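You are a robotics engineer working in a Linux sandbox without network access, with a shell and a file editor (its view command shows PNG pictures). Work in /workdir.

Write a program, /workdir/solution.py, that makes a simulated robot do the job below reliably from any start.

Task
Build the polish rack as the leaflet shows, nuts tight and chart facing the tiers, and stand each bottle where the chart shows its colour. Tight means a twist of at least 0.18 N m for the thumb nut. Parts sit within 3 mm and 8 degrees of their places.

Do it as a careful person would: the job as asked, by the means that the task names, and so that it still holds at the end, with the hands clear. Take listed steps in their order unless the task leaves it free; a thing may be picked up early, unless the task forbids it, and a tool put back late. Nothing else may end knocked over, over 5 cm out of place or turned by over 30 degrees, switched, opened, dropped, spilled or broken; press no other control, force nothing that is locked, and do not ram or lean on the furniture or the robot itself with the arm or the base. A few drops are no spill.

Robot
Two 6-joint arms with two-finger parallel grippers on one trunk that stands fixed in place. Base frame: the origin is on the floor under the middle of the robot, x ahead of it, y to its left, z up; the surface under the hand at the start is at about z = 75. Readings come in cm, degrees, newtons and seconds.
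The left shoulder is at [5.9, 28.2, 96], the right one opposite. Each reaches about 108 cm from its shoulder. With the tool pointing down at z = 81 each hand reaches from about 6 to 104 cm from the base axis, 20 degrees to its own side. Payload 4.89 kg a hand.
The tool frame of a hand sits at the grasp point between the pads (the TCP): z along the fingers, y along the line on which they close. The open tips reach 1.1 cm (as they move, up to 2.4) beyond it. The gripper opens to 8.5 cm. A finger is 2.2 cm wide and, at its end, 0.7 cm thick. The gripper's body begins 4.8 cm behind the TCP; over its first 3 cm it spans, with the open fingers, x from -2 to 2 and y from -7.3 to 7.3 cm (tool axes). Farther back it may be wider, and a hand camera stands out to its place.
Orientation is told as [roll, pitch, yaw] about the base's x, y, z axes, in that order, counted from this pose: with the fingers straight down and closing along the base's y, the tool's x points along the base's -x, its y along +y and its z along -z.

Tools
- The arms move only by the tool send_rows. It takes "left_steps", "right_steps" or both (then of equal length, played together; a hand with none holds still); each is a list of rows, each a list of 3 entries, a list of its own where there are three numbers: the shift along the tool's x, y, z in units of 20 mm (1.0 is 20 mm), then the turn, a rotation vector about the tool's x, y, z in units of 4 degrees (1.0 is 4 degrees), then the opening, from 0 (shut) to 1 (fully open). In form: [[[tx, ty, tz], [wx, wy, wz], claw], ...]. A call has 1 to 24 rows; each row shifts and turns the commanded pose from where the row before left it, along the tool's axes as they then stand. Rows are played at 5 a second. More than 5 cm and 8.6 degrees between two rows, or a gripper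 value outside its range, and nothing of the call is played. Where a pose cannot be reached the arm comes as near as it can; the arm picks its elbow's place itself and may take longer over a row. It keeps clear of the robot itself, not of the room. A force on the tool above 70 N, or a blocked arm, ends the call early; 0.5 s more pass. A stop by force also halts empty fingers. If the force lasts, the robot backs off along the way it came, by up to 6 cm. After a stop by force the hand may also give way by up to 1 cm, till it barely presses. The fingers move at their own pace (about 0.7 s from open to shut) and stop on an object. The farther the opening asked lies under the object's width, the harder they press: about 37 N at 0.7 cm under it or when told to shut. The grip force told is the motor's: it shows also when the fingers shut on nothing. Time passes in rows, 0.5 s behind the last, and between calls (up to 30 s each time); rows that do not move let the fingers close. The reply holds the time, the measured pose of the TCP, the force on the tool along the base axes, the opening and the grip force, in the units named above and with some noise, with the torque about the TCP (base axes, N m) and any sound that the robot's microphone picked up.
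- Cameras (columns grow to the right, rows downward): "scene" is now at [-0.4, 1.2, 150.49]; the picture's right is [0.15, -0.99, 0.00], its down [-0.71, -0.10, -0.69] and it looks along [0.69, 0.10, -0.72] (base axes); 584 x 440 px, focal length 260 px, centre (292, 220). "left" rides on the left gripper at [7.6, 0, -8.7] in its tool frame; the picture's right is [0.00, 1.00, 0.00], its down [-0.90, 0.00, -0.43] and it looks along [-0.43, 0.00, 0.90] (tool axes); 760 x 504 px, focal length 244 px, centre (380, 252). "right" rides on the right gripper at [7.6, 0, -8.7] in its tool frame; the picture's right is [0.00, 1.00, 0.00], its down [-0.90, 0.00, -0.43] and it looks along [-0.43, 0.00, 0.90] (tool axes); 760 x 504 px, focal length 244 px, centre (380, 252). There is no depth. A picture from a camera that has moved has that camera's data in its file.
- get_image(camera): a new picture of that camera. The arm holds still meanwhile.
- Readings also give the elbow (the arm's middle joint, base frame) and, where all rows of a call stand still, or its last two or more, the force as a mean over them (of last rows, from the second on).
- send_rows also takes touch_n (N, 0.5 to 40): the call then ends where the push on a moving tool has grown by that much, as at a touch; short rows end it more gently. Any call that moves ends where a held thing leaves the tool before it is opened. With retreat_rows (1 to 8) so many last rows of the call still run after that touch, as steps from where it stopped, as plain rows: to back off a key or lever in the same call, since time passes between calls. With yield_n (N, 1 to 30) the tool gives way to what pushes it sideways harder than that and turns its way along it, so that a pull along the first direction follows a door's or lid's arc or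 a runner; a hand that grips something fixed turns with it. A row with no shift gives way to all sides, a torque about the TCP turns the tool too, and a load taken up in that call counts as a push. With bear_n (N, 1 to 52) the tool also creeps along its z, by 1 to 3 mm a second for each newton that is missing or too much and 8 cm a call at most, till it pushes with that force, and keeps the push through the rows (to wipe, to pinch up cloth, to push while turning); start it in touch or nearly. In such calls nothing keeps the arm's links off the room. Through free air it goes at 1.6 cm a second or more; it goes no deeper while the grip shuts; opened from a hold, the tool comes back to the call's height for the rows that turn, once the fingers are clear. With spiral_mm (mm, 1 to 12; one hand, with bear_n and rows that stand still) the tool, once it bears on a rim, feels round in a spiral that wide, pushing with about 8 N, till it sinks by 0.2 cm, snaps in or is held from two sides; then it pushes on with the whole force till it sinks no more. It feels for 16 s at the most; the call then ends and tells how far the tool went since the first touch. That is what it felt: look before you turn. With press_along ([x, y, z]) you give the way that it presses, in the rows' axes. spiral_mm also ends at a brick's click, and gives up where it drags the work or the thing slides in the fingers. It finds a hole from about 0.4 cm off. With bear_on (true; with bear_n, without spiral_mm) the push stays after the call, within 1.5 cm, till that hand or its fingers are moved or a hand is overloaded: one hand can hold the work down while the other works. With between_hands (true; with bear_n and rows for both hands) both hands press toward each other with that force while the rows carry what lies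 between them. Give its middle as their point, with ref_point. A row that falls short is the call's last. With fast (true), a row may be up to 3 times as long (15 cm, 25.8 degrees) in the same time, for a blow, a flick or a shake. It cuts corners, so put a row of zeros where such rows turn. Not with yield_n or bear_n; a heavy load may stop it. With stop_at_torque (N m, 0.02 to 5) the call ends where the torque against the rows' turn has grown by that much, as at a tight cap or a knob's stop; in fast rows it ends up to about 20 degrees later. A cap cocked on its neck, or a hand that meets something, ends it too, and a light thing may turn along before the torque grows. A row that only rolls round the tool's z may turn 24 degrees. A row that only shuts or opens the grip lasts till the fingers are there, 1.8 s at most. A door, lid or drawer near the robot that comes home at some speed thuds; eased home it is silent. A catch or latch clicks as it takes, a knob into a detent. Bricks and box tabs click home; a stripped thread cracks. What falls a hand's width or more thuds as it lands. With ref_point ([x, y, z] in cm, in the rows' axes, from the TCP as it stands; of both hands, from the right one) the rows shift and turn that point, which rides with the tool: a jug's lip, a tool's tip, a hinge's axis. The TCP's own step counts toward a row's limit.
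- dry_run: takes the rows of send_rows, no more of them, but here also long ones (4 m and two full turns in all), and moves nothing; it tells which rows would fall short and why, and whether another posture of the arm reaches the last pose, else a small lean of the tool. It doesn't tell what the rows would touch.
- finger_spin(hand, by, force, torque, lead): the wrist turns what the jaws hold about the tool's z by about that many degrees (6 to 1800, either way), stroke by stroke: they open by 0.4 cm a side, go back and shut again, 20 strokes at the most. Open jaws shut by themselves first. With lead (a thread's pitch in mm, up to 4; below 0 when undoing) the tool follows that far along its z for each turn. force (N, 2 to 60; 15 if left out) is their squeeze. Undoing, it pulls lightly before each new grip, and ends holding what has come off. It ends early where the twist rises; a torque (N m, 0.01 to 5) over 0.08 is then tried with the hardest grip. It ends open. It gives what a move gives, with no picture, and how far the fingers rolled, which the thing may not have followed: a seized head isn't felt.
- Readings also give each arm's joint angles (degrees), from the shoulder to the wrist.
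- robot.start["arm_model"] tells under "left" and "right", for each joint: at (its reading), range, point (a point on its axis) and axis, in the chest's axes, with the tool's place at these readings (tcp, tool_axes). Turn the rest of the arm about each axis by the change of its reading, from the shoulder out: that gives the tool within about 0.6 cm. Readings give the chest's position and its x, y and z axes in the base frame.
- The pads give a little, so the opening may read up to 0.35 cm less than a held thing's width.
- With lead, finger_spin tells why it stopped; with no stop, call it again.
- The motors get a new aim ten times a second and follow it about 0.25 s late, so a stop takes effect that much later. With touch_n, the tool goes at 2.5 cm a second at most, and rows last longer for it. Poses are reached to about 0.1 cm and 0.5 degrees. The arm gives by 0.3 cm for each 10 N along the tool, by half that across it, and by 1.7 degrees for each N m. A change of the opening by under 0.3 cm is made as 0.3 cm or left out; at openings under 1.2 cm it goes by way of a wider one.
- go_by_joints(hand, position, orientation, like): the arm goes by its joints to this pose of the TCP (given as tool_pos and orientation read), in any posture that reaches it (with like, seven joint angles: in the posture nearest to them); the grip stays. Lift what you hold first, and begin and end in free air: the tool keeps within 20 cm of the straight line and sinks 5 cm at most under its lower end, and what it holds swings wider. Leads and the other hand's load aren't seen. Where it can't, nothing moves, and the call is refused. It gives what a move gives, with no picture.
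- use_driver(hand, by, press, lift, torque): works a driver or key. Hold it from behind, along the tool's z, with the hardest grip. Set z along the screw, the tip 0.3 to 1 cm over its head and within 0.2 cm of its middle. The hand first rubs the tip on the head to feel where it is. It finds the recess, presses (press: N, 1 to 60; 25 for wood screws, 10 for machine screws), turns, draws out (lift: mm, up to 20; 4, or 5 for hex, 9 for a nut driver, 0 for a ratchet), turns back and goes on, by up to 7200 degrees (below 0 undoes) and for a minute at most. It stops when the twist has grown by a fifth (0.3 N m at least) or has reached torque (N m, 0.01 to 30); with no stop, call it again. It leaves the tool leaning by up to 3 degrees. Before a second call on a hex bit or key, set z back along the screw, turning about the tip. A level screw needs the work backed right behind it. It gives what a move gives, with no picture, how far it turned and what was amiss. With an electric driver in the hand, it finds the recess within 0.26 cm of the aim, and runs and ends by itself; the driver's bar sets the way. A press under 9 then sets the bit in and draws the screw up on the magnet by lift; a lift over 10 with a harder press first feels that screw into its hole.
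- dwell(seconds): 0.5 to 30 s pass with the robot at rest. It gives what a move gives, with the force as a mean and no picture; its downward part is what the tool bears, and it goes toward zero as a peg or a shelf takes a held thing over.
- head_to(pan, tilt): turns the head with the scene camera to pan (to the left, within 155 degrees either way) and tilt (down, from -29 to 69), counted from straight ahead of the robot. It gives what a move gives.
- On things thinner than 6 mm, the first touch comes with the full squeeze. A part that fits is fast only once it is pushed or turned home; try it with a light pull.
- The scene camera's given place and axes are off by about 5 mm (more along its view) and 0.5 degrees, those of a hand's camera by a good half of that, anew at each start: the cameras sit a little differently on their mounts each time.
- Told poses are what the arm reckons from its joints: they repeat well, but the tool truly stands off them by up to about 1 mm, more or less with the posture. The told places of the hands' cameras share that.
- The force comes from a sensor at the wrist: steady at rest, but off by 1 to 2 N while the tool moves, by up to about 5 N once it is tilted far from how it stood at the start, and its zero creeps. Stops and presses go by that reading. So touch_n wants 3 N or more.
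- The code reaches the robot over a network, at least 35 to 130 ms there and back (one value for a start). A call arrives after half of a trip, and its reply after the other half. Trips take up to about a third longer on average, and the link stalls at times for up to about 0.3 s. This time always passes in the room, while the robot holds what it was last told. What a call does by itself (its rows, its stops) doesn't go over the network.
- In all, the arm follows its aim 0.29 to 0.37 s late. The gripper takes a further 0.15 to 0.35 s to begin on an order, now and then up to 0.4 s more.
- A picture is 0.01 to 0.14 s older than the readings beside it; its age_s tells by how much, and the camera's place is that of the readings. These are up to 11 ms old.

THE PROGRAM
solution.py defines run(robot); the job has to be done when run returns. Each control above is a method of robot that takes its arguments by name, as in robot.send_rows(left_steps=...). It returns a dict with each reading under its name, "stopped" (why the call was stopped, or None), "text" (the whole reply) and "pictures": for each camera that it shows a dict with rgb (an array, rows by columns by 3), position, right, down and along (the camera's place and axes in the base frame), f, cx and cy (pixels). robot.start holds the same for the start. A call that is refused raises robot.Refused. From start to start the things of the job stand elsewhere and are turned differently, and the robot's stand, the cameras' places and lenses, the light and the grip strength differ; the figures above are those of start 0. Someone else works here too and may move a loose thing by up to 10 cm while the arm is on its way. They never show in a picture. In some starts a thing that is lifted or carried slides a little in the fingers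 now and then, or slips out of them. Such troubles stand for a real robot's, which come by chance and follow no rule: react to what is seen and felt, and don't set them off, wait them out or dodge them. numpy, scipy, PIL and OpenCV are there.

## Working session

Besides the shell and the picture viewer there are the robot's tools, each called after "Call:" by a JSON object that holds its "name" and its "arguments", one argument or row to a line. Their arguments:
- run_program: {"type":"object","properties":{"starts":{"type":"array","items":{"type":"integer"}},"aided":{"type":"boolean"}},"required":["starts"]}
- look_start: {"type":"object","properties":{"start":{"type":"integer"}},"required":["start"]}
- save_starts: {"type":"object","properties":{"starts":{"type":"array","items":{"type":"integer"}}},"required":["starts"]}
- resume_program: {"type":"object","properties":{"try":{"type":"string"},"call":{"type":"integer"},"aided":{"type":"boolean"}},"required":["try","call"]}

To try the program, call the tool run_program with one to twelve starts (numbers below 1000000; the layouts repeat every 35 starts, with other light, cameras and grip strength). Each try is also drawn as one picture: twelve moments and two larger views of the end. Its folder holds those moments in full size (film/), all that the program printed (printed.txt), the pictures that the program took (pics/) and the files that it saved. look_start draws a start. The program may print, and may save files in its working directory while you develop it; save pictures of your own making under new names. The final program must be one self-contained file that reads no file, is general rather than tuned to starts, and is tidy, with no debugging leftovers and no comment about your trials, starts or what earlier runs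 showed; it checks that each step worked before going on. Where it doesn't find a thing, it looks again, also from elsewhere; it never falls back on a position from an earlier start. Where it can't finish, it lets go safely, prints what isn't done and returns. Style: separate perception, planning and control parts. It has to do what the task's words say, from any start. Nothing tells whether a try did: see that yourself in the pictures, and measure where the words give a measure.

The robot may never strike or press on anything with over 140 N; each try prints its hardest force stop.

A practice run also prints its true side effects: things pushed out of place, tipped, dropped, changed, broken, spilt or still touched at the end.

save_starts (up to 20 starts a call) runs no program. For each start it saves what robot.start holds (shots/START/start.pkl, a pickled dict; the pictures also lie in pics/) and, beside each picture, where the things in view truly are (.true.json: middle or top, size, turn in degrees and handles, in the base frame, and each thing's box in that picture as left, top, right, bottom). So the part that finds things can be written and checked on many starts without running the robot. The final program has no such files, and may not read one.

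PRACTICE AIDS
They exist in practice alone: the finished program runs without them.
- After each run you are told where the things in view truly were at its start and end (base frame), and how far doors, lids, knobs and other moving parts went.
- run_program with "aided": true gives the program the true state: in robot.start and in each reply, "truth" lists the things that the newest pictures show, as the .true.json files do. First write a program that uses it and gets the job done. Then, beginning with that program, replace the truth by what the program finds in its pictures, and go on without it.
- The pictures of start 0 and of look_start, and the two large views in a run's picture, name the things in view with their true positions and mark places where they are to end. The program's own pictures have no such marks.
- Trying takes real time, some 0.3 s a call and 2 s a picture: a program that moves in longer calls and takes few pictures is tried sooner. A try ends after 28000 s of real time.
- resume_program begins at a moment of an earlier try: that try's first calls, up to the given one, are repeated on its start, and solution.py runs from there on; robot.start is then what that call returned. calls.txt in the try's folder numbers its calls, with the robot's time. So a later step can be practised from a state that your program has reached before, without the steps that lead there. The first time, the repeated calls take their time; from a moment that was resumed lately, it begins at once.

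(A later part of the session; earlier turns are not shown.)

```bash
cd /workdir && cat dev/p4_find.py
```

```text
# =============================================================================
# Perception: finding the parts
# =============================================================================

class Area:
    """A grid of places on the table; rows run along x and columns along y."""

    def __init__(self, centre, half_x, half_y, step=0.25):
        self.centre, self.half, self.step = np.array(centre[:2], float), np.array([half_x, half_y], float), step
        self.xs, self.ys = (middle + step * np.arange(-int(half / step), int(half / step) + 1)
                            for middle, half in zip(self.centre, self.half))

    def points(self, z):
        return np.stack(np.broadcast_arrays(self.xs[:, None], self.ys[None, :], z), axis=-1).astype(np.float32)

    def grown(self, margin):
        return Area(self.centre, *(self.half + margin), self.step)


def material_shares(views, points, groups):
    """For each group of materials, the share of the views that show one of them at each point."""
    member = np.array([[name in group for group in groups] for name in MATERIALS], np.float32)
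    total, weight = 0.0, 0.2
    for view in views:
        pixels, depth = view.project(points)
        shown = (view.sample(pixels, view.open, cv2.INTER_NEAREST) > 0) & (depth > 3)
        nearness = shown * np.minimum(1600 / ((points - view.eye) ** 2).sum(axis=-1), 1).astype(np.float32)
        total = total + member[view.sample(pixels, view.materials, cv2.INTER_NEAREST)] * nearness[..., None]
        weight = weight + nearness
    return np.moveaxis(total / weight[..., None], -1, 0)


def edge_field(views, area, z):
    """How strongly the views agree on an edge at each place of a level plane.

    The layers are the brightness slope (2), the direction of level edges as a
    double angle (2), and the evidence of an upright edge (1).
    """
    points = area.points(z)
    total, weight = np.zeros((*points.shape[:2], 5), np.float32), np.full(points.shape[:2], 0.5, np.float32)
    for view in views:
        pixels, depth = view.project(points)
        flat = cv2.GaussianBlur(view.sample(pixels, view.log_rgb), None, 0.8)
        along_x, along_y = (cv2.Sobel(flat, -1, *order, scale=1 / 8) for order in ((0, 1), (1, 0)))
        xx, yy, xy = ((first * second).mean(axis=2) for first, second in
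                      ((along_x, along_x), (along_y, along_y), (along_x, along_y)))
        energy = xx + yy + 0.02 ** 2
        cosine, sine = (xx - yy) / energy, 2 * xy / energy
        offset = points - view.eye.astype(np.float32)
        squared = (offset ** 2).sum(axis=2)
        upright = -((offset[..., 0] ** 2 - offset[..., 1] ** 2) * cosine + 2 * offset[..., 0] * offset[..., 1] * sine)
        layers = [along_x.mean(axis=2) / np.sqrt(energy), along_y.mean(axis=2) / np.sqrt(energy), cosine, sine,
                  upright / (squared - 0.97 * offset[..., 2] ** 2)]
        shown = cv2.erode(view.sample(pixels, view.open, cv2.INTER_NEAREST), np.ones((5, 5))) * (depth > 3)
        sharpness = shown * np.minimum(view.focal * np.abs(offset[..., 2]) / squared / 5, 1) ** 2
        total += np.stack(layers, axis=-1) * sharpness[..., None]
        weight += sharpness
    return cv2.GaussianBlur(total / weight[..., None], None, 1.0)


def edge_template(shape, rest):
    """The edges of a resting part that show from above: places, normals in the plane, and their kind."""
    item, eye = Item(shape, rest), 1000 * Z + 0.1 * X
    own_eye = transform(inverse(rest), eye)
    edges = np.concatenate([shape.edges, *(lathe_outline(*lathe, own_eye) for lathe in shape.lathes)])
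    points, vectors = transform(rest, edges[:, 0]), edges[:, 1:6] @ rest[:3, :3].T
    upright = np.abs(vectors[:, 0, 2]) > 0.95
    on_top = (vectors[:, 2, 2] > 0.9) | (vectors[:, 4, 2] > 0.9) | ~vectors[:, 2].any(axis=1)
    level = (np.abs(vectors[:, 0, 2]) < 0.2) & on_top & ~hidden_by(item, eye, points + 0.1 * Z, -0.03)
    upright &= np.abs(points[:, 2] % 1.5 - 0.75) < 0.2
    points[upright, 2] = points[upright, 2] // 1.5 * 1.5 + 0.75
    normals = unit(np.cross(Z, vectors[:, 0]))
    normals *= np.where((normals * vectors[:, 1]).sum(axis=1) < 0, -1, 1)[:, None]
    signed = (edges[:, 6, 0] > 0) & (vectors[:, 2, 2] > 0.9)
    keep = level | upright
    return points[keep], normals[keep], signed[keep], upright[keep]


def likely_poses(shape, rest, views, area, count, yaws):
    """The places and turns of a resting part at which most of its edges meet edges in the views."""
    points, normals, signed, upright = edge_template(shape, rest)
    reach = int(np.linalg.norm(points[:, :2], axis=1).max() / area.step) + 2
    wide = area.grown(reach * area.step + 1e-6)
    levels = np.round(points[:, 2] / 0.3) * 0.3
    fields = {z: [np.ascontiguousarray(layer) for layer in np.moveaxis(edge_field(views, wide, z), -1, 0)]
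              for z in set(levels)}
    inside = transform(rest, shape.core)
    inside[:, 2] = inside[:, 2].round(1)
    fills = {z: material_shares(views, wide.points(z), [shape.materials])[0] for z in set(inside[:, 2])}
    rows, columns = len(area.xs), len(area.ys)
    best, best_yaw = np.full((rows, columns), -1e9, np.float32), np.zeros((rows, columns))
    for yaw in yaws:
        cells = np.round(transform(turn(Z, yaw), points)[:, :2] / area.step).astype(int) + reach
        angles = np.arctan2(normals[:, 1], normals[:, 0]) + np.radians(yaw)
        factors = np.column_stack([signed * np.cos(angles), signed * np.sin(angles),
                                   ~signed * np.cos(2 * angles), ~signed * np.sin(2 * angles), np.zeros(len(angles))])
        factors[upright] = 0, 0, 0, 0, 2
        score = np.zeros((rows, columns), np.float32)
        for (row, column), z, weights in zip(cells, levels, factors):
            for layer in np.flatnonzero(np.abs(weights) > 0.1):
                cv2.scaleAdd(fields[z][layer][row:row + rows, column:column + columns], weights[layer], score, score)
        cells = np.round(transform(turn(Z, yaw), inside)[:, :2] / area.step).astype(int) + reach
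        fill = sum(fills[z][row:row + rows, column:column + columns] for (row, column), z in zip(cells, inside[:, 2]))
        score *= (fill / len(inside)) ** 2
        best_yaw[score > best] = yaw
        best = np.maximum(best, score)
    peaks = np.argwhere(best == ndimage.maximum_filter(best, size=int(2.5 / area.step)))
    peaks = sorted(peaks, key=lambda peak: -best[tuple(peak)])[:count]
    return [(best[row, column] / len(points), level_pose((area.xs[row], area.ys[column], 0), best_yaw[row, column]) @ rest)
            for row, column in peaks]


def balance_colours(views, area):
    """Sets each camera's tone of the table from what its views show in the area."""
    points = area.points(TABLE_Z)[::4, ::4].reshape(-1, 3)
    for mount in {view.mount for view in views}:
        samples = [view.sample(view.project(points)[0], view.log_rgb)[view.shows(points)]
                   for view in views if view.mount is mount]
        mount.table_tone = np.median(tone_of(np.concatenate(samples)), axis=0)


@functools.cache
def bottle_probes():
    """Points inside a bottle and points around it, about its middle, with their weights."""
    def shell(gap):
        return np.concatenate([ring_points(np.interp(z, *np.transpose(BOTTLE_PROFILE)) + gap, z, 6)
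                               for z in (0.5, 1.7, 2.9, 4.6, 5.6, 6.7)])
    inner = shell(-0.45)
    outer = np.concatenate([shell(0.8), ring_points(0.7, -0.9, 4), ring_points(0.5, BOTTLE_HEIGHT + 0.9, 4)])
    weights = np.r_[np.full(len(inner), 1 / len(inner)), np.full(len(outer), -1 / len(outer))]
    return np.concatenate([inner, outer]) - Z * BOTTLE_HEIGHT / 2, weights


def bottle_in_votes(votes, corner, step, seed):
    """The bottle pose near the seed that holds most of a colour's votes, and how well it does so."""
    probes, weights = bottle_probes()
    turns = [np.eye(4)] + [turn(heading(yaw), tilt) for tilt in (35, 55, 75, 92) for yaw in range(0, 360, 20)]
    poses = np.array([shift(*(seed + offset)) @ turned
                      for offset in itertools.product((-1.2, 0, 1.2), repeat=3) for turned in turns])
    for size in (0.6, 0.6, 0.4, 0.3, 0.2, 0.2, 0.1, 0.1):
        cells = (poses[:, :3, :3] @ probes.T + poses[:, :3, 3:] - corner[:, None]) / step
        scores = ndimage.map_coordinates(votes, cells.swapaxes(0, 1), order=1) @ weights
        best = poses[scores.argmax()]
        poses = np.array([best @ pose_from_step(size * np.array([*change, 0]) * (1, 1, 1, 0.3, 0.3, 0))
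                          for change in itertools.product((-1, 0, 1), repeat=5)])
    return scores.max(), best @ shift(z=-BOTTLE_HEIGHT / 2)


def likely_bottles(colours, views, area):
    """For each colour, the bottle poses that fit its patches in the views best."""
    step = 0.6
    coarse = Area(area.centre, *area.half, step)
    points = np.stack([coarse.points(z) for z in TABLE_Z + step * np.arange(-2, 32)], axis=2)
    for shares in material_shares(views, points, [[colour] for colour in colours]):
        votes = shares ** 2
        smooth = ndimage.gaussian_filter(votes, 1.5)
        peaks = np.argwhere((smooth == ndimage.maximum_filter(smooth, size=7)) & (smooth > 0.06))
        peaks = sorted(peaks, key=lambda peak: -smooth[tuple(peak)])[:10]
        found = [bottle_in_votes(votes, points[0, 0, 0], step, points[tuple(peak)]) for peak in peaks]
        yield sorted(found, key=lambda entry: -entry[0])[:5]


def nearest_views(item, views, count=5):
    core = transform(item.pose, item.shape.core)
    showing = [view for view in views if view.shows(core).mean() > 0.6]
    return sorted(showing, key=lambda view: np.linalg.norm(view.eye - item.middle))[:count]


def material_match(item, views, blockers):
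    """The share of the item's core that shows its material; None where too little of it is in view."""
    core = transform(item.pose, item.shape.core)
    wanted = [MATERIALS.index(name) for name in item.materials]
    matches = []
    for view in views:
        seen = view.shows(core)
        for other in blockers:
            if other is not item and other.shape is not TRAY:
                seen &= ~hidden_by(other, view.eye, core, 0.0)
        matches.extend(np.isin(view.sample(view.project(core[seen])[0], view.materials, cv2.INTER_NEAREST), wanted))
    return float(np.mean(matches)) if len(matches) >= len(core) / 2 else None


def lowest_z(item):
    return item.points[:, 2].min()


def stands_level(item):
    return tilt_of(item.pose) < 0.5


def refine(item, views, blockers):
    """Fits a roughly placed item; it is taken to lie flat on a surface unless the views say otherwise."""
    views = nearest_views(item, views)
    free = Item(item.shape, item.pose)
    for stiffness in (FREE,) if item.shape is BOTTLE else (freedom_about(upright_frame(item), FLAT), FREE):
        fit([free], views, [stiffness], (5, 4, 3, 3, 2, 2), blockers)
    item.pose, item.support = free.pose, free.support
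    axes = [(angle_between(sign * free.pose[:3, column], Z), sign * free.pose[:3, column])
            for column in range(3) for sign in (1, -1)]
    lean, up = min(axes, key=lambda entry: entry[0])
    if lean > (14 if item.shape is NUT else 8) or (item.shape is BOTTLE and tilt_of(free.pose) > 8):
        return
    level = Item(item.shape, shift(*free.middle) @ turn(np.cross(up, Z), lean) @ shift(*-free.middle) @ free.pose)
    foot = lowest_z(level)
    surface = min(SURFACE_ZS, key=lambda z: abs(z - foot))
    snapped = abs(surface - foot) < 0.45
    level.pose = raised(level.pose, (surface - foot) * snapped)
    fit([level], views, [freedom_about(upright_frame(level), FLAT if snapped else LEVEL)], FINE, blockers)
    if level.support > free.support - 0.1:
        item.pose, item.support = level.pose, level.support


def upright_frame(item):
    """The frame, in the item's axes, that has the directions of the base frame."""
    return inverse(item.pose) @ shift(*item.middle)


def credit(item, views, known):
    """How sure it is, from 0 to 1, that the item is where it has been fitted."""
    solid = [other for other in known if other.shape not in (TRAY, LEAFLET)]
    core = transform(item.pose, item.shape.core)
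    if lowest_z(item) < TABLE_Z - 0.7 or (item.shape is not TRAY and clearance(core, solid) < 0):
        return 0.0
    if lowest_z(item) > TRAY_Z + 1.2 and clearance(item.points, known) > 0.8:
        return 0.0
    return item.support * (material_match(item, nearest_views(item, views), known) or 0.0)


SURFACE_ZS = (TABLE_Z, TRAY_Z, TABLE_Z + BASE_HEIGHT, HOLDER_Z - TONGUE_DEPTH)
HALF_TURN, FULL_TURN = np.arange(0, 180, 3), np.arange(0, 360, 4)
RESTS = {
    BASE: [(shift(z=TABLE_Z + BASE_HEIGHT), HALF_TURN)],
    TRAY: [(shift(z=TRAY_Z), np.arange(0, 180, 2))],
    SIDE: [(shift(z=HOLDER_Z), FULL_TURN)],
    TIER: [(shift(z=z), HALF_TURN) for z in (TRAY_Z, TABLE_Z)],
    CHART: [(shift(z=z), HALF_TURN) for z in (TRAY_Z, TABLE_Z)],
    NUT: [(shift(z=z), [0]) for z in (TRAY_Z, TABLE_Z)],
}
LEAST_CREDIT = 0.25


def find_parts(shape, count, views, area, known):
    """Up to so many parts of a shape in the area, other than the known ones."""
    candidates = []
    for rest, yaws in RESTS[shape]:
        for _, pose in likely_poses(shape, rest, views, area, count + 4, yaws):
            item = Item(shape, pose)
            refine(item, views, known)
            if shape is CHART:
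                face_print(item, views, known)
            candidates.append(item)
    found = []
    while candidates and len(found) < count:
        credits = [credit(item, views, [*known, *found]) for item in candidates]
        DEBUG.setdefault(shape.name, []).append(round(max(credits), 2))
        if max(credits) < LEAST_CREDIT:
            break
        found.append(candidates.pop(int(np.argmax(credits))))
    DEBUG[shape.name].append(-round(max([0, *(credit(item, views, [*known, *found]) for item in candidates)]), 2))
    return found


def find_bottles(colours, views, area, known):
    """The bottles of these colours that stand, lean or lie in the area."""
    rivals = [[Item(BOTTLE, pose, colour) for _, pose in poses]
              for colour, poses in zip(colours, likely_bottles(colours, views, area))]
    found = []
    for candidates in filter(None, rivals):
        others = [*known, *(rival[0] for rival in rivals if rival and rival is not candidates)]
        for item in candidates:
            refine(item, views, others)
        credits = [credit(item, views, others) for item in candidates]
        DEBUG[candidates[0].colour] = sorted(np.round(credits, 2).tolist())[::-1][:2]
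        candidates.insert(0, candidates[int(np.argmax(credits))])
        if max(credits) >= LEAST_CREDIT:
            found.append(candidates[0])
    return found
DEBUG = {}


def dot_votes(chart, views, blockers):
    """For each dot of the chart (rows from the bottom, columns from the left), how many pixels show each paint."""
    votes = np.zeros((len(DOT_HEIGHTS), len(DOT_YS), len(MATERIALS)))
    for view in views:
        if (unit(view.eye - chart.middle) @ chart.pose[:3, 0]) > -0.3:
            continue
        for (row, z), (column, y) in itertools.product(enumerate(DOT_HEIGHTS), enumerate(DOT_YS)):
            points = transform(chart.pose, (-PANEL_HALF[0], y, z) + ring_points(0.35, 0, 8)[:, ::-1])
            seen = view.shows(points)
            for other in blockers:
                if other is not chart:
                    seen &= ~hidden_by(other, view.eye, points, 0.2)
            np.add.at(votes[row, column], view.sample(view.project(points[seen])[0], view.materials, cv2.INTER_NEAREST), 1)
    return votes[..., :len(PAINTS)]


def face_print(chart, views, blockers):
    """Turns the chart's pose round if its print shows on the other face."""
    turned = Item(CHART, chart.pose @ turn(Z, 180))
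    if dot_votes(turned, views, blockers).sum() > dot_votes(chart, views, blockers).sum():
        chart.pose = turned.pose
        refine(chart, views, blockers)


def read_chart(chart, views, blockers):
    """The chart's colours in rows from the bottom and columns from the left; None unless all are plain to see."""
    votes = dot_votes(chart, views, blockers).reshape(len(PAINTS), -1)
    dots, paints = linear_sum_assignment(votes, maximize=True)
    if (votes[dots, paints] < np.maximum(6, 0.5 * votes.sum(axis=1))).any():
        return None
    return np.array(list(PAINTS))[paints].reshape(len(DOT_HEIGHTS), -1).tolist()


def textured_points(views):
    """Places of picture features that are found in two views."""
    sift = cv2.SIFT_create(3000, contrastThreshold=0.02)
    features = [(view, *sift.detectAndCompute(view.rgb.mean(axis=2).astype(np.uint8), view.open)) for view in views]
    points = [np.zeros((0, 3))]
    for (first, spots, looks), (second, other_spots, other_looks) in itertools.combinations(features, 2):
        if min(len(spots), len(other_spots)) < 2:
            continue
        pairs = [best for best, next_best in cv2.BFMatcher().knnMatch(looks, other_looks, k=2)
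                 if best.distance < 0.85 * next_best.distance]
        rays = first.rays(np.reshape([spots[pair.queryIdx].pt for pair in pairs], (-1, 2)))
        other_rays = second.rays(np.reshape([other_spots[pair.trainIdx].pt for pair in pairs], (-1, 2)))
        normals, baseline = np.cross(rays, other_rays), second.eye - first.eye
        spread = (normals ** 2).sum(axis=1) + 1e-9
        ranges = (np.cross(baseline, other_rays) * normals).sum(axis=1) / spread
        meet = (np.abs(unit(normals) @ baseline) < 0.4) & (spread > 0.03) & (ranges > 5) & (ranges < 70)
        points.append(first.eye + ranges[meet, None] * rays[meet])
    return np.concatenate(points)


def find_leaflet(views):
    """The leaflet as the leaning plane that holds most picture features; None if there is no such plane."""
    points = textured_points(views)
    points = points[(points[:, 2] > TABLE_Z + 2) & (points[:, 2] < TABLE_Z + 35)]
    if len(points) < 40:
        return None
    groups = []
    for yaw, lean in itertools.product(range(-60, 61, 3), range(15, 46, 3)):
        depths = points @ (turn(Z, yaw) @ turn(Y, lean))[:3, 0]
        near = np.abs(depths[:, None] - depths[None, ::5]) < 0.6
        groups.append(near[:, near.sum(axis=0).argmax()])
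    points = points[max(groups, key=np.sum)]
    if len(points) < 40:
        return None
    middle = points.mean(axis=0)
    normal = np.linalg.svd(points - middle, full_matrices=False)[2][2]
    pose = pose_along(middle, Z - normal * normal[2], normal * np.sign(normal[0]))
    across = np.percentile(transform(inverse(pose), points)[:, 1], (3, 97)).mean()
    return Item(LEAFLET, pose @ shift(0, across, (TABLE_Z - middle[2]) / pose[2, 2]))


def calibrate(views, parts):
    """Finds how each camera sits on its mount, from views of parts that lie flat."""
    for mount in dict.fromkeys(view.mount for view in views):
        own = [view for view in views if view.mount is mount]
        marks = [Item(part.shape, part.pose) for part in parts if stands_level(part) and part.shape is not SIDE
                 and sum(np.linalg.norm(view.eye - part.middle) < 42 for view in nearest_views(part, own)) >= 2]
        others = [part for part in parts if all(distance(part.pose, mark.pose) > 0.01 for mark in marks)]
        if marks:
            fit(marks, own, [FLAT] * len(marks), (5, 4, 3, 3, 2, 2, 2), others, mount)
```

```bash
cd /workdir && cat dev/p5_planning.py dev/p6_control.py dev/ecommon.py dev/tape.py
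```

```text
# =============================================================================
# Planning
# =============================================================================

class Kinematics:
    """One arm's chain of joints, as the robot describes it."""

    def __init__(self, model, chest):
        self.moving = [index for index, (low, high) in enumerate(model["range"]) if high > low]
        self.rest = np.array(model["at"])[self.moving]
        self.limits = np.array(model["range"])[self.moving]
        self.points = transform(chest, np.array(model["point"])[self.moving])
        self.axes = unit(np.array(model["axis"])[self.moving] @ chest[:3, :3].T)
        self.tool = chest @ pose_from_axes(model["tcp"], *model["tool_axes"])

    def chain(self, joints):
        """The joints' points and axes, and the tool's pose."""
        turns = Rotation.from_rotvec(self.axes * np.radians(joints - self.rest)[:, None]).as_matrix()
        moved, points, axes = np.eye(4), [], []
        for point, axis, rotation in zip(self.points, self.axes, turns):
            points.append(transform(moved, point))
            axes.append(moved[:3, :3] @ axis)
            link = shift(*(point - rotation @ point))
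            link[:3, :3] = rotation
            moved = moved @ link
        return np.array(points), np.array(axes), moved @ self.tool

    def solve(self, pose, joints):
        """The joint angles near the given ones that reach the pose; None where there are none."""
        for _ in range(25):
            points, axes, tool = self.chain(joints)
            error = (step_between(tool, pose).reshape(2, 3) @ tool[:3, :3].T * [[1], [30]]).ravel()
            if np.abs(error).max() < 0.1:
                inside = (joints > self.limits[:, 0] + 3) & (joints < self.limits[:, 1] - 3)
                return joints if inside.all() else None
            jacobian = np.vstack([np.cross(axes, place_of(tool) - points).T, 30 * axes.T])
            step = np.degrees(np.linalg.solve(jacobian.T @ jacobian + np.eye(6), jacobian.T @ error))
            joints = joints + step / max(1, np.abs(step).max() / 25)
        return None

    def wrist_points(self, joints):
        """Points along the middle of the wrist and of the forearm's end."""
        points, axes, tool = self.chain(joints)
        first, second = points[3], points[4]
        third = transform(tool, (0, 0, (second - place_of(tool)) @ tool[:3, 2]))
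        forearm = first + 0.4 * (points[2] - first)
        return np.concatenate([np.linspace(start, end, 4) for start, end in
                               ((forearm, first), (first, second), (second, third))])


WRIST_RADIUS = 6.0


def hand_clearance(poses, opening, obstacles, load=None, enough=3.0):
    """The least gap to the obstacles and the table for a hand, with the points of its load, at these poses."""
    points = hand_points(round(opening, 1))
    if load is not None:
        points = np.concatenate([points, load])
    swept = np.concatenate([transform(pose, points) for pose in poses])
    return min(clearance(swept, obstacles, enough), swept[:, 2].min() - TABLE_Z)


def tool_pose(position, yaw, lean=(0, 0, 0)):
    """A hand that points down, is turned by yaw and then leant by a rotation vector in radians."""
    return pose_from_step(np.r_[position, lean]) @ turn(Z, yaw) @ POINTING_DOWN


def yaw_and_lean(pose):
    back = -pose[:3, 2]
    lean = unit(np.cross(Z, back)) * np.radians(angle_between(Z, back))
    return yaw_of(pose_from_step(np.r_[0, 0, 0, -lean]) @ pose @ POINTING_DOWN), lean


def line_between(start, end, long_way=False, spacing=4.0, turning=7.5):
    """The poses along a straight move, without the start."""
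    (first_yaw, first_lean), (last_yaw, last_lean) = yaw_and_lean(start), yaw_and_lean(end)
    swing = wrapped(last_yaw - first_yaw)
    if long_way:
        swing -= 360 * np.sign(swing)
    degrees = np.hypot(swing, np.degrees(np.linalg.norm(last_lean - first_lean)))
    count = int(max(1, np.ceil(distance(start, end) / spacing), np.ceil(degrees / turning)))
    return [tool_pose(place_of(start) + share * (place_of(end) - place_of(start)), first_yaw + share * swing,
                      first_lean + share * (last_lean - first_lean)) for share in np.arange(1, count + 1) / count]


def joints_after(kinematics, joints, path, obstacles=()):
    """The joint angles at the path's end; None if the arm cannot follow it or its wrist would touch something."""
    for pose in [*path[3::4], path[-1]]:
        joints = kinematics.solve(pose, joints)
        if joints is None:
            return None
        wrist = kinematics.wrist_points(joints)
        if min(clearance(wrist, obstacles, WRIST_RADIUS + 1), wrist[:, 2].min() - TABLE_Z) < WRIST_RADIUS:
            return None
    return joints


def can_reach(kinematics, joints, start, goal, obstacles=()):
    """Whether the arm can turn to the goal one way round or the other and stand there."""
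    for long_way in (False, True):
        end = joints_after(kinematics, joints, line_between(start, goal, long_way))
        if end is not None:
            return joints_after(kinematics, end, [goal], obstacles) is not None
    return False


def plan_route(kinematics, joints, start, goal, opening, obstacles, load=None):
    """The lowest route up, across and down that keeps clear of the obstacles; None if there is none."""
    margin = min(2.0, *(hand_clearance([pose], opening, obstacles, load) - 0.1 for pose in (start, goal)))
    for height in (None, *(max(start[2, 3], goal[2, 3]) + np.arange(0, 30, 3))):
        over_start, over_goal = (pose if height is None else raised(pose, height - pose[2, 3]) for pose in (start, goal))
        for long_way in (False, True):
            across = line_between(over_start, over_goal, long_way)
            up = line_between(start, over_start) if distance(start, over_start) > 0.01 else []
            down = line_between(over_goal, goal) if distance(goal, over_goal) > 0.01 else []
            if joints_after(kinematics, joints, up + across + down, obstacles) is None:
                continue
            checked = line_between(over_start, over_goal, long_way, spacing=1.2, turning=5.0)
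            wanted = margin if height is None and distance(start, goal) < 8 else 2.0
            if hand_clearance(checked, opening, obstacles, load) >= wanted:
                return up + across + down
            break
    return None


def looking_at(target, eye, yaw):
    """The tool pose that puts the hand's camera at the eye, with the target in the picture's open part."""
    along = unit(np.subtract(target, eye))
    right = unit(np.cross(Z, heading(yaw)) - along * (np.cross(Z, heading(yaw)) @ along))
    return pose_from_axes(eye, right, np.cross(along, right), along) @ turn(X, -18) @ inverse(CAMERA_IN_TOOL)


# =============================================================================
# Control
# =============================================================================

class Setback(Exception):
    """A step did not come out as meant; it may be tried again."""


class Link:
    """The robot with its newest readings."""

    def __init__(self, robot):
        self.robot = robot
        self.readings = dict(robot.start)

    def call(self, name, **arguments):
        try:
            reply = getattr(self.robot, name)(**arguments)
        except self.robot.Refused as refusal:
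            raise Setback(f"the robot refused {name}: {refusal}") from refusal
        self.readings.update(reply)
        return reply


class Arm:
    """One arm with its gripper and camera."""

    MOST_ROWS = 24

    def __init__(self, link, side):
        self.link, self.side = link, side
        chest = pose_from_axes(link.readings["chest position"], *link.readings["chest axes"])
        self.kinematics = Kinematics(link.readings["arm_model"][side], chest)
        self.mount = Mount()
        self.aim = self.pose
        self.asked_opening = min(self.opening, FULL_OPENING)

    def reading(self, name):
        return np.array(self.link.readings[f"{self.side}_{name}"], float)

    @property
    def pose(self):
        pose = shift(*self.reading("tool_pos"))
        pose[:3, :3] = Rotation.from_euler("xyz", self.reading("orientation"), degrees=True).as_matrix()
        return pose @ POINTING_DOWN

    @property
    def joints(self):
        return self.reading("joint angles")[self.kinematics.moving]

    @property
    def opening(self):
        return float(self.reading("gripper_width"))

    def look(self):
        picture = self.link.call("get_image", camera=self.side)["pictures"][self.side]
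        return View(picture, self.mount, self.pose, self.opening)

    def follow(self, path, opening=None, **options):
        """Plays the path; returns why it was stopped, or None."""
        if opening is not None:
            self.asked_opening = float(np.clip(opening, 0, FULL_OPENING))
        for first in range(0, len(path), self.MOST_ROWS):
            part = path[first:first + self.MOST_ROWS]
            steps = [step_between(before, after) for before, after in zip([self.aim, *part], part)]
            rows = [[(step[:3] / 2).tolist(), (np.degrees(step[3:]) / 4).tolist(), self.asked_opening / FULL_OPENING]
                    for step in steps]
            stopped = self.link.call("send_rows", **{f"{self.side}_steps": rows}, **options)["stopped"]
            self.track_aim(part[-1], trusted=not stopped and "bear_n" not in options)
            if stopped:
                return stopped
        return None

    def track_aim(self, expected, trusted):
        """Keeps track of the commanded pose, about which the measured one scatters."""
        near = distance(expected, self.pose) < 0.25 and turn_between(expected, self.pose) < 1.0
        share = 0.2 if trusted and near else 1.0
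        self.aim = expected @ pose_from_step(share * step_between(expected, self.pose))

    def move(self, goal, spacing=4.0, **options):
        return self.follow(line_between(self.aim, goal, spacing=spacing), **options)

    def set_opening(self, opening):
        self.follow([self.aim], opening=opening)

    def stand_still(self, rows=1, **options):
        return self.follow([self.aim] * rows, **options)

    def dwell(self, seconds=0.5):
        self.link.call("dwell", seconds=seconds)


def extra(arm):
    t=arm.link.readings['text']; L=[l for l in t.split('\n') if not l.startswith(('time','left_','right_','chest','head','left joints','right joints'))]
    return f"z={arm.pose[2,3]:.2f} F={arm.reading('ft_force')} M={arm.reading('ft_torque')} w={arm.opening} {[l[:150] for l in L]}"
def truth(robot,name): return [t for t in robot.start['truth'] if t['name']==name]
def go(arm,goal,obs,load=None,opening=None):
    p=plan_route(arm.kinematics,arm.joints,arm.aim,goal,arm.opening,obs,load)
    r=arm.follow(p,opening=opening)
    if r: note('STOP',r)

def insert(arm,goal,above,push,seat=0.5):
    arm.move(raised(goal,above),spacing=1); arm.dwell(); note(' settled',sp(inverse(raised(goal,above))@arm.pose))
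    r=arm.move(raised(goal,-0.1),spacing=0.25,touch_n=4); note(' down',bool(r),sp(inverse(goal)@arm.pose))
    if arm.pose[2,3]-goal[2,3]>seat:
        arm.look()
        r=arm.stand_still(3,bear_n=push,spiral_mm=3); note(' spiral',sp(inverse(goal)@arm.pose),extra(arm))
    r=arm.stand_still(6,bear_n=push); note(' push',r,sp(inverse(goal)@arm.pose),extra(arm))


# ---- development only: record replies for offline replay
_run = run
def run(robot):
    import pickle, traceback
    tape = []
    def strip(reply):
        r = dict(reply)
        r['pictures'] = {c: {k: (v if k != 'rgb' else int(np.asarray(v, np.int64).sum())) for k, v in p.items()} for c, p in reply.get('pictures', {}).items()}
        return r
    class Rec:
        start = robot.start
        Refused = robot.Refused
        def __getattr__(self, name):
            def f(**kw):
                try: r = getattr(robot, name)(**kw)
                except robot.Refused as e:
                    tape.append((name, kw, str(e))); raise
                tape.append((name, kw, strip(r))); return r
            return f
    tape.append(('start', {}, strip(robot.start)))
    log = open('log.txt', 'w')
    import builtins
    def note(*a):
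        t = next((r['time'] for _, _, r in tape[::-1] if isinstance(r, dict) and 'time' in r), 0)
        builtins.print(f'[{len(tape)-1} {t:.0f}s]', *a, file=log, flush=True)
    globals()['note'] = note
    try: _run(Rec())
    except Exception: note(traceback.format_exc()); print(traceback.format_exc()[-600:])
    finally: pickle.dump(tape, open('tape.pkl', 'wb'))
def show(it):
    e=Rotation.from_matrix(it.pose[:3,:3]).as_euler('xyz',degrees=True)
    return f"{it.shape.name}{' '+it.colour if it.colour else ''} {it.place.round(2).tolist()} {e.round(2).tolist()} s={it.support:.2f}"
def sp(T): return (step_between(np.eye(4),T)*[1,1,1,57.3,57.3,57.3]).round(2).tolist()
```

```bash
cd /workdir && cat devlib.py tmp/t6.py dev/e8.py dev/e4.py dev/e5.py dev/e7.py
```

```text
import glob, json, pickle, sys, os, time
for _f in sorted(glob.glob('/workdir/dev/p[0-9]*.py')): exec(compile(open(_f).read(),_f,'exec'))
import tools_v
from tools_mont import mont
def file_view(f, mount, opening=8.5):
    d=tools_v.load(f)
    cam=pose_from_axes(d['position'],d['right'],d['down'],d['along'])
    v=View(d,mount,None if 'scene' in f else cam@inverse(CAMERA_IN_TOOL),opening); v.file=f
    return v
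def overlay(view, items, zoom=2, blockers=(), crop=True, mask=False, pad=15):
    im=np.clip(view.rgb[...,::-1],0,255).astype(np.uint8).copy()
    if mask: im[view.open==0]=im[view.open==0]//2+np.array([0,0,90],np.uint8)
    im=cv2.resize(im,None,fx=zoom,fy=zoom,interpolation=cv2.INTER_CUBIC); al=[]
    for it in items:
        _,P,N,r=visible_edges(view,it,[*items,*blockers])
        if not len(P): continue
        uv=view.project(P)[0]; o,s=search_edges(view,uv,N,r,2); al.append(uv)
        for p,oo,ss in zip(uv,o,s):
            c=(0,255,0) if ss>2.5 and abs(oo)<1 else (0,0,255)
            cv2.circle(im,tuple(np.round(((p+0.5)*zoom-0.5)*16).astype(int).tolist()),14,c,-1,cv2.LINE_AA,4)
    if crop and al:
        al=np.concatenate(al); lo=np.maximum((al.min(0)-pad)*zoom,0).astype(int); hi=((al.max(0)+pad)*zoom).astype(int)
        im=im[lo[1]:hi[1],lo[0]:hi[0]]
    return im
def show(it):
    e=Rotation.from_matrix(it.pose[:3,:3]).as_euler('xyz',degrees=True)
    return f"{it.shape.name}{' '+it.colour if it.colour else ''} {it.place.round(2).tolist()} {e.round(2).tolist()} s={it.support:.2f}"
def fitto(ims,w=620,h=460):
    return [cv2.resize(i,None,fx=min(w/i.shape[1],h/i.shape[0]),fy=min(w/i.shape[1],h/i.shape[0]),interpolation=cv2.INTER_AREA) for i in ims]
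def measure(items, views, maker, params, rounds=10, free=FREE, blockers=()):
    """params: list of (global name, index or None). returns after printing"""
    G=globals()
    def get(p):
        v=G[p[0]]; return v if p[1] is None else (v[p[1]] if not isinstance(p[1],tuple) else v[p[1][0]][p[1][1]])
    def put(p,x):
        if p[1] is None: G[p[0]]=x
        elif isinstance(p[1],tuple): v=[list(r) for r in G[p[0]]]; v[p[1][0]][p[1][1]]=x; G[p[0]]=v
        else: v=list(G[p[0]]); v[p[1]]=x; G[p[0]]=tuple(v)
    def alledges(sh,eye): return np.concatenate([sh.edges,*(lathe_outline(*l,eye) for l in sh.lathes)])
    for r in range(rounds):
        reach=[8,6,5,4,3,3][r] if r<6 else 2
        sh=maker()
        for it in items: it.shape=sh
        alts=[]
        for p in params:
            x=get(p); put(p,x+1e-4); alts.append(maker()); put(p,x)
        n=len(params)+6*len(items); A=np.eye(n)*1.0; b=np.zeros(n)
        for k,it in enumerate(items):
            A[len(params)+6*k:len(params)+6*k+6,len(params)+6*k:len(params)+6*k+6]+=np.diag(1/free**2)
            for v in views:
                num,P,N,ris=visible_edges(v,it,[*items,*blockers])
                if len(P)<6: continue
                uv=v.project(P)[0]; o,s=search_edges(v,uv,N,ris,reach)
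                w=np.clip((s-1.5)/10,0,1)/(1+(o/(0.25*reach))**2)
                J=np.zeros((len(P),n)); J[:,len(params)+6*k:len(params)+6*k+6]=edge_slopes(v,it,P,N)[:,:6]
                eye=transform(inverse(it.pose),v.eye); n0=len(alledges(sh,eye))
                for j,a in enumerate(alts):
                    E=alledges(a,eye)
                    if len(E)==n0: J[:,j]=((v.project(transform(it.pose,E[num,0]))[0]-uv)*N).sum(1)/1e-4
                A+=J.T@(J*w[:,None]); b+=J.T@(w*o)
        d=np.linalg.solve(A,b)
        for p,x in zip(params,d): put(p,get(p)+x)
        for k,it in enumerate(items): it.pose=it.pose@pose_from_step(d[len(params)+6*k:][:6])
    print({f'{p[0]}{"" if p[1] is None else p[1]}':round(float(get(p)),3) for p in params})
    fit(items,views,[free]*len(items),FINE,blockers)
    for i in items: print('  ',show(i))

def truth_of(n):
    T={}
    for c in ('scene','left','right'):
        d=json.load(open(f'/workdir/shots/{n%35}/pics/000_{c}.true.json'))
        for t in (d if isinstance(d,list) else d['things']): T[(t['name'],tuple(t['centre']))]=t
    return list(T.values())
def survey_views(n,pat='/workdir/runs/012_start%d/pics/*.png'):
    M={'left':Mount(),'right':Mount()}
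    V=[]
    for f in sorted(glob.glob(pat%n)):
        if 'scene' in f: continue
        s='left' if 'left' in f else 'right'; v=file_view(f,M[s]); v.side=s; V.append(v)
    return V,M
SURV=[1,3,10,11,14,17,22,29,31,32]
CN='red orange yellow green teal blue purple pink black'.split()
def true_bottles(n):
    for c in ('scene','right','left'):
        d=json.load(open(f'/workdir/shots/{n%35}/pics/000_{c}.true.json'))
        b=[t for t in (d if isinstance(d,list) else d['things']) if 'polish bottle' in t['name']]
        if len(b)==9: return dict(zip(CN,b))
    return None
exec(open('/workdir/devlib.py').read())
names={BASE:'slotted rack base',TIER:'bottle tier',SIDE:'stepped side',CHART:'colour chart'}
for n in [int(a) for a in sys.argv[1:]] or SURV:
    DEBUG.clear(); t0=time.time()
    V,M=survey_views(n); T=truth_of(n); balance_colours(V,Area((62,6),14,45))
    A=Area((62,6),30,56); K=[]
    for shape,k in [(BASE,1),(TIER,3),(CHART,1),(NUT,2)]: K+=find_parts(shape,k,V,A,K)
    calibrate(V,K)
    for i in K: refine(i,V,[k for k in K if k is not i])
    K+=find_parts(SIDE,2,V,A,K)
    K+=find_bottles(CN,V,A,K); TB=true_bottles(n)
    tr=find_parts(TRAY,2,V,A,K); lf=find_leaflet([v for v in V if v.side=='right'])
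    print(n,f'{time.time()-t0:.0f}s',len(K),DEBUG)
    o=[]
    for i in K:
        if i.shape is BOTTLE: t=TB[i.colour]
        elif i.shape is NUT: o.append(f'nut z{i.place[2]:.2f}'); continue
        else: t=min([t for t in T if t['name']==names[i.shape]],key=lambda t:np.linalg.norm(i.middle-t['centre']))
        e=np.linalg.norm(i.middle-t['centre']); dt=tilt_of(i.pose)-t['tilt']
        if e>0.2 or abs(dt)>2 or t['tilt']>3: o.append(f"{i} e={e:.2f} tilt {tilt_of(i.pose):.0f}/{t['tilt']}")
    ch=[i for i in K if i.shape is CHART][0]
    print('   ',o,[(step_between(np.eye(4),m.error)*[1,1,1,57,57,57]).round(2).tolist() for m in M.values()])
    print('   ',read_chart(ch,V,K)==[CN[:3],CN[3:6],CN[6:]],[show(t) for t in tr],lf and (lf.place-ch.place).round(1),flush=True)
def run(robot):
    link=Link(robot); L=Arm(link,'left'); R=Arm(link,'right')
    def at(arm,target,eye,yaw):
        g=looking_at(target,eye,yaw)
        p=plan_route(arm.kinematics,arm.joints,arm.aim,g,8.5,[])
        if p is None: note('no route',arm.side,eye,yaw); return
        r=arm.follow(p); arm.look()
        if r or distance(g,arm.pose)>0.3: note('off',r,sp(inverse(g)@arm.pose))
    at(L,(62,40,75),(52,50,116),0); at(R,(62,-30,75),(52,-40,116),0)
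    at(L,(62,20,75),(58,24,116),0); at(R,(62,-10,75),(58,-14,116),0)
    t=truth(robot,'slotted rack base')[0]; c=np.array([*t['centre'][:2],75])
    at(R,c+(0,-30,0),c+(0,-14,35),-90); at(R,c+(0,-24,0),c+(0,-42,36),90)
    at(L,c+(0,30,0),c+(0,14,35),90); at(L,c+(0,2,0),c+(0,12,35),-90); at(L,c+(0,34,0),c+(0,56,37),-90)
    at(R,c+(0,2,0),c+(0,-10,35),90)
def extra(arm):
    t=arm.link.readings['text']; L=[l for l in t.split('\n') if not l.startswith(('time','left_','right_','chest','head','left joints','right joints'))]
    return f"z={arm.pose[2,3]:.2f} F={arm.reading('ft_force')} M={arm.reading('ft_torque')} w={arm.opening} {L}"
def truth(robot,name): return [t for t in robot.start['truth'] if t['name']==name]
def go(arm,goal,obs,load=None,opening=None):
    p=plan_route(arm.kinematics,arm.joints,arm.pose,goal,arm.opening,obs,load)
    r=arm.follow(p,opening=opening)
    if r: note('STOP',r)
def insert(arm,goal,above,push):
    arm.settle(raised(goal,above)); note(' settled',sp(inverse(raised(goal,above))@arm.pose))
    arm.look()
    r=arm.move(raised(goal,-0.1),spacing=0.25,touch_n=5); note(' down',r,round(arm.pose[2,3]-goal[2,3],2),extra(arm))
    if arm.pose[2,3]-goal[2,3]>0.5:
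        r=arm.stand_still(3,bear_n=push,spiral_mm=3); note(' spiral',r,sp(inverse(goal)@arm.pose),extra(arm))
    r=arm.stand_still(8,bear_n=push); note(' push',r,sp(inverse(goal)@arm.pose),extra(arm))
    arm.look()
def run(robot):
    link=Link(robot); L=Arm(link,'left'); R=Arm(link,'right')
    t=truth(robot,'slotted rack base')[0]; base=Item(BASE,level_pose((*t['centre'][:2],76.6),t['yaw']+90))
    tiers=[Item(TIER,level_pose((*t['centre'][:2],75.9),t['yaw']+90)) for t in truth(robot,'bottle tier')]
    sides=[Item(SIDE,level_pose((*t['centre'][:2],77.5),t['yaw']+90)) for t in truth(robot,'stepped side')]
    obs=[base]+tiers+sides
    R.move(tool_pose((52,-30,108),0))
    V=[]
    for p,y in [((66,42,102),0),((64,36,98),90),((62,14,98),-90),((66,14,92),0)]:
        go(L,tool_pose(p,y),obs); V.append(L.look())
    fit([base]+tiers,V,[FLAT]*4,mount=L.mount,blockers=obs); note('mount',sp(L.mount.error))
    fit(sides,V,[FREE]*2,blockers=obs)
    for i in obs: note(show(i))
    for side,y in zip(sorted(sides,key=lambda s:s.place[1]),(-HALF_SPAN,HALF_SPAN)):
        grasp=shift(1.2,0,7.6)@POINTING_DOWN
        go(L,raised(side.pose@grasp,10),obs,opening=3.2)
        v=L.look(); fit([side],V+[v],[FREE],FINE,blockers=obs); note(show(side))
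        r=L.move(side.pose@grasp,spacing=1,touch_n=8); note('at grasp',r,extra(L))
        L.set_opening(0); note('shut',extra(L))
        hold=inverse(L.pose)@side.pose; note('hold',sp(grasp@hold))
        r=L.move(raised(L.pose,3),spacing=0.5); note('lift',r,extra(L))
        goal=base.pose@shift(y=y)
        go(L,raised(goal@grasp,4),[o for o in obs if o is not side],load=transform(hold,surface_points(SIDE)))
        v=L.look(); side.pose=L.pose@hold
        fit([side,base],[v],[FREE,FLAT],blockers=obs); note('in hand',sp(grasp@inverse(L.pose)@side.pose),side.support,show(base))
        side.pose=L.pose@inverse(grasp)
        fit([side,base],[v],[freedom(.3,.02,.3,.1,3,.1),FLAT],blockers=obs); note('in hand',sp(grasp@inverse(L.pose)@side.pose),side.support,show(base))
        hold=inverse(L.pose)@side.pose; goal=base.pose@shift(y=y)
        insert(L,goal@inverse(hold),1.5,20)
        r=L.move(raised(L.pose,1.0),spacing=0.1,touch_n=6); note('pull',r,extra(L))
        L.move(goal@inverse(hold),spacing=0.2,touch_n=10)
        L.set_opening(3.2); L.move(raised(L.pose,12)); side.pose=goal
        v=L.look(); fit([side,base],[v],[FREE,FLAT],blockers=obs); note('placed',sp(inverse(base.pose)@side.pose),side.support,show(base))
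    for k,tier in enumerate(sorted(tiers,key=lambda s:s.place[1])):
        grasp=shift(0,0,2.6)@turn(Z,-90)@POINTING_DOWN
        go(L,raised(tier.pose@grasp,6),obs,opening=5.6)
        v=L.look(); fit([tier],[v],[FLAT],blockers=obs); note(show(tier))
        r=L.move(tier.pose@grasp,spacing=1,touch_n=8); note('at grasp',r,extra(L))
        L.set_opening(0); note('shut',extra(L))
        hold=inverse(L.pose)@tier.pose; note('hold',sp(grasp@hold))
        r=L.move(raised(L.pose,3),spacing=1); note('lift',r,extra(L))
        rel=shift(PEG_XS[k],0,STEP_HEIGHTS[k]); goal=base.pose@rel
        go(L,raised(goal@grasp,3),[o for o in obs if o is not tier],load=transform(hold,surface_points(TIER)))
        v=L.look(); tier.pose=L.pose@hold
        fit([tier,base]+sides,[v],[FREE,FLAT]+[freedom(.05,.05,.02,1,.1,.3)]*2,blockers=obs); note('in hand',sp(grasp@inverse(L.pose)@tier.pose),tier.support,show(base),[sp(inverse(base.pose)@s.pose) for s in sides])
        hold=inverse(L.pose)@tier.pose; goal=base.pose@rel
        insert(L,goal@inverse(hold),1.7,20)
        L.set_opening(5.6); L.move(raised(L.pose,10)); tier.pose=goal
        v=L.look(); fit([tier,base],[v],[FREE,FLAT],blockers=obs); note('placed',sp(inverse(base.pose@rel)@tier.pose),tier.support,show(base))
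    go(L,tool_pose((55,40,108),0),obs)
def run(robot):
    note(robot.start.keys()); robot.start.setdefault('arm_model',ARM_MODEL)
    link=Link(robot); L=Arm(link,'left'); R=Arm(link,'right')
    base=Item(BASE,level_pose((62.83,10.47,76.6),-1))
    sides=[Item(SIDE,base.pose@shift(0,y,0.06)) for y in (-8.3,8.3)]
    tiers=[Item(TIER,base.pose@shift(x,0,z+0.12)) for x,z in zip(PEG_XS,STEP_HEIGHTS)]
    bs=[Item(BOTTLE,level_pose((x,y,75.9),0)) for x,y in [(57.9,-24.7),(56.4,-7.5),(71.6,-11.2),(57.2,-18.5),(69.5,-4.9),(61.5,-12.7),(52.4,-12.9),(68.1,-18.9),(61.5,-6.5)]]
    ch=Item(CHART,level_pose((61.5,-30.7,75.9),-90))
    nuts=[Item(NUT,level_pose((52.0,-25,75.9),0)),Item(NUT,level_pose((63.6,-21.45,75.9),0))]
    obs=[base,ch]+sides+tiers+bs+nuts
    V=[]
    for p,y in [((62,-24,100),-90),((60,-20,96),0),((62,-12,100),90),((60,8,104),0)]:
        go(R,tool_pose(p,y),obs); V.append(R.look())
        e=[sp(inverse(R.aim)@R.pose)]
        for k in range(2): R.dwell(); e.append(sp(inverse(R.aim)@R.pose))
        note(e)
    fit([base,ch]+tiers+nuts,V,[FLAT]*2+[FREE]*3+[FLAT]*2,mount=R.mount,blockers=obs); note('mount',sp(R.mount.error))
    for i in [base,ch]+nuts: note(show(i))
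    note([sp(inverse(base.pose)@t.pose) for t in tiers])
    for by in (45,90,180):
        t=link.readings['time']; R.follow([R.aim],opening=2.6); r=link.call('finger_spin',hand='right',by=by,lead=0.8); note(by,r['time']-t,sp(inverse(R.aim)@R.pose),extra(R)); R.aim=R.pose
    grasp=shift(0,0,8.0)@turn(Z,90)@POINTING_DOWN
    go(R,raised(ch.pose@grasp,7),obs,opening=2.6)
    v=R.look(); fit([ch],[v],[FLAT],blockers=obs); note(show(ch))
    r=R.move(ch.pose@grasp,spacing=1,touch_n=8); R.set_opening(0); note('shut',r,extra(R))
    hold=inverse(R.pose)@ch.pose
    R.move(raised(R.aim,3),spacing=1)
    rel=shift(STUD_X,0,STEP_HEIGHTS[3]+0.06)
    go(R,raised(base.pose@rel@grasp,3.2),[o for o in obs if o is not ch],load=transform(hold,surface_points(CHART)))
    v=R.look(); ch.pose=R.pose@hold
    fit([ch]+tiers+sides,[v],[FREE]+[FLAT]*3+[FREE]*2,blockers=obs); note('in hand',sp(grasp@inverse(R.pose)@ch.pose),ch.support,[sp(inverse(base.pose)@s.pose) for s in sides+tiers])
    hold=inverse(R.pose)@ch.pose
    stud=np.mean([transform(s.pose,(STUD_X,0,12.9)) for s in sides],axis=0); goal=base.pose@rel; note(stud-place_of(goal)); goal[:2,3]=stud[:2]
    insert(R,goal@inverse(hold),2.6,15)
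    R.look()
    R.set_opening(2.6); R.move(raised(R.aim,8)); ch.pose=goal
    v=R.look(); fit([ch],[v],[FREE],blockers=obs); note('placed',sp(inverse(goal)@ch.pose),ch.support)
    nut=nuts[0]
    grasp=shift(0,0,3.0)@turn(Z,0)@POINTING_DOWN
    go(R,raised(nut.pose@grasp,6),obs,opening=3.8)
    v=R.look(); fit([nut],[v],[FLAT],blockers=obs); note(show(nut))
    r=R.move(nut.pose@grasp,spacing=1,touch_n=8); R.set_opening(0); note('shut',r,extra(R))
    hold=inverse(R.pose)@nut.pose
    R.move(raised(R.aim,3),spacing=1)
    top=ch.pose@shift(0,-8.3,2.2)@turn(Z,90)
    go(R,raised(top@grasp,1.5),[o for o in obs if o is not nut],load=transform(hold,surface_points(NUT)))
    v=R.look(); nut.pose=R.pose@hold
    fit([nut,ch],[v],[freedom(.3,.05,.1,.1,1,.01),freedom(.3,.3,.02,.05,.05,.2)],blockers=obs); note('in hand',sp(grasp@inverse(R.pose)@nut.pose),nut.support,sp(inverse(goal)@ch.pose),ch.support)
    hold=inverse(R.pose)@nut.pose; top=ch.pose@shift(0,-8.3,2.2)@turn(Z,90); g=top@inverse(hold)
    R.move(raised(g,0.3),spacing=1)
    r=R.move(raised(g,-1.5),spacing=0.2,touch_n=4); note(' down',sp(inverse(g)@R.pose),extra(R)); R.look()
    r=R.stand_still(3,bear_n=8,spiral_mm=2); note(' spiral',sp(inverse(g)@R.pose),extra(R)); R.look()
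    for by in (45,90,360):
        t=link.readings['time']; r=link.call('finger_spin',hand='right',by=by,lead=0.8,torque=0.25); note(by,r['time']-t,sp(inverse(g)@R.pose),extra(R)); R.aim=R.pose
        v=R.look(); fit([nut],[v],[LEVEL],blockers=[ch]); note(sp(inverse(top)@nut.pose),nut.support)
def rows_call(arm,seq,**opt):
    rows=[];prev=arm.aim
    for p,o in seq:
        s=step_between(prev,p); prev=p
        rows.append([(s[:3]/2).tolist(),(np.degrees(s[3:])/4).tolist(),o/8.5])
    r=arm.link.call('send_rows',**{f'{arm.side}_steps':rows},**opt)['stopped']
    arm.track_aim(prev,not r); arm.asked_opening=o
    return r
def run(robot):
    link=Link(robot); L=Arm(link,'left'); R=Arm(link,'right')
    R.mount.error=pose_from_step(np.array([-0.09,-0.09,-0.18,0,-.0019,.0012]))
    base=Item(BASE,level_pose((62.83,10.47,76.6),-1))
    ch=Item(CHART,base.pose@shift(6.9,0,13.05))
    top=ch.pose@shift(0,-8.3,2.1)@turn(Z,90)
    nut=Item(NUT,top@shift(z=-1.03))
    def see():
        v=R.look(); fit([nut],[v],[LEVEL],blockers=[ch]); note('nut',sp(inverse(top)@nut.pose)[:3],round(nut.support,2),'hand',sp(inverse(top)@R.pose@POINTING_DOWN))
    y=yaw_of(top)
    mid=tool_pose(place_of(top)+[0,0,2.0],y)
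    R.follow(line_between(R.aim,mid@turn(Z,40)),opening=3.4)
    for n in range(30):
        t=link.readings['time']
        rows_call(R,[(R.aim,3.4)]+[(mid@turn(Z,a),3.4) for a in (20,0,-20,-40)]+[(mid@turn(Z,-40),2.3)]); a=extra(R)
        r=rows_call(R,[(mid@turn(Z,a)@shift(z=0.002*(a+40)/10),2.3) for a in range(-30,41,10)],stop_at_torque=0.1); mid=mid@shift(z=0.018)
        note(n,round(link.readings['time']-t,1),a,'|',extra(R),sp(inverse(top)@R.pose@POINTING_DOWN)[-1],R.reading('grip_force'))
        if r: break
        if n%6==5: see()
    see(); R.dwell(); note(extra(R))
    R.set_opening(3.4)
    R.follow(line_between(R.aim,mid@turn(Z,-30)))
    R.set_opening(0); note(extra(R))
    for k in range(10):
        R.follow([R.aim@turn(Z,1.5),R.aim@turn(Z,3),R.aim@turn(Z,3),R.aim@turn(Z,3),R.aim@turn(Z,3)]); note(extra(R),sp(inverse(top)@R.pose@POINTING_DOWN)[-1])
        if abs(R.reading('ft_torque')[2])>0.3: break
    R.set_opening(3.6); see()
    R.move(raised(R.aim,8)); see()
```

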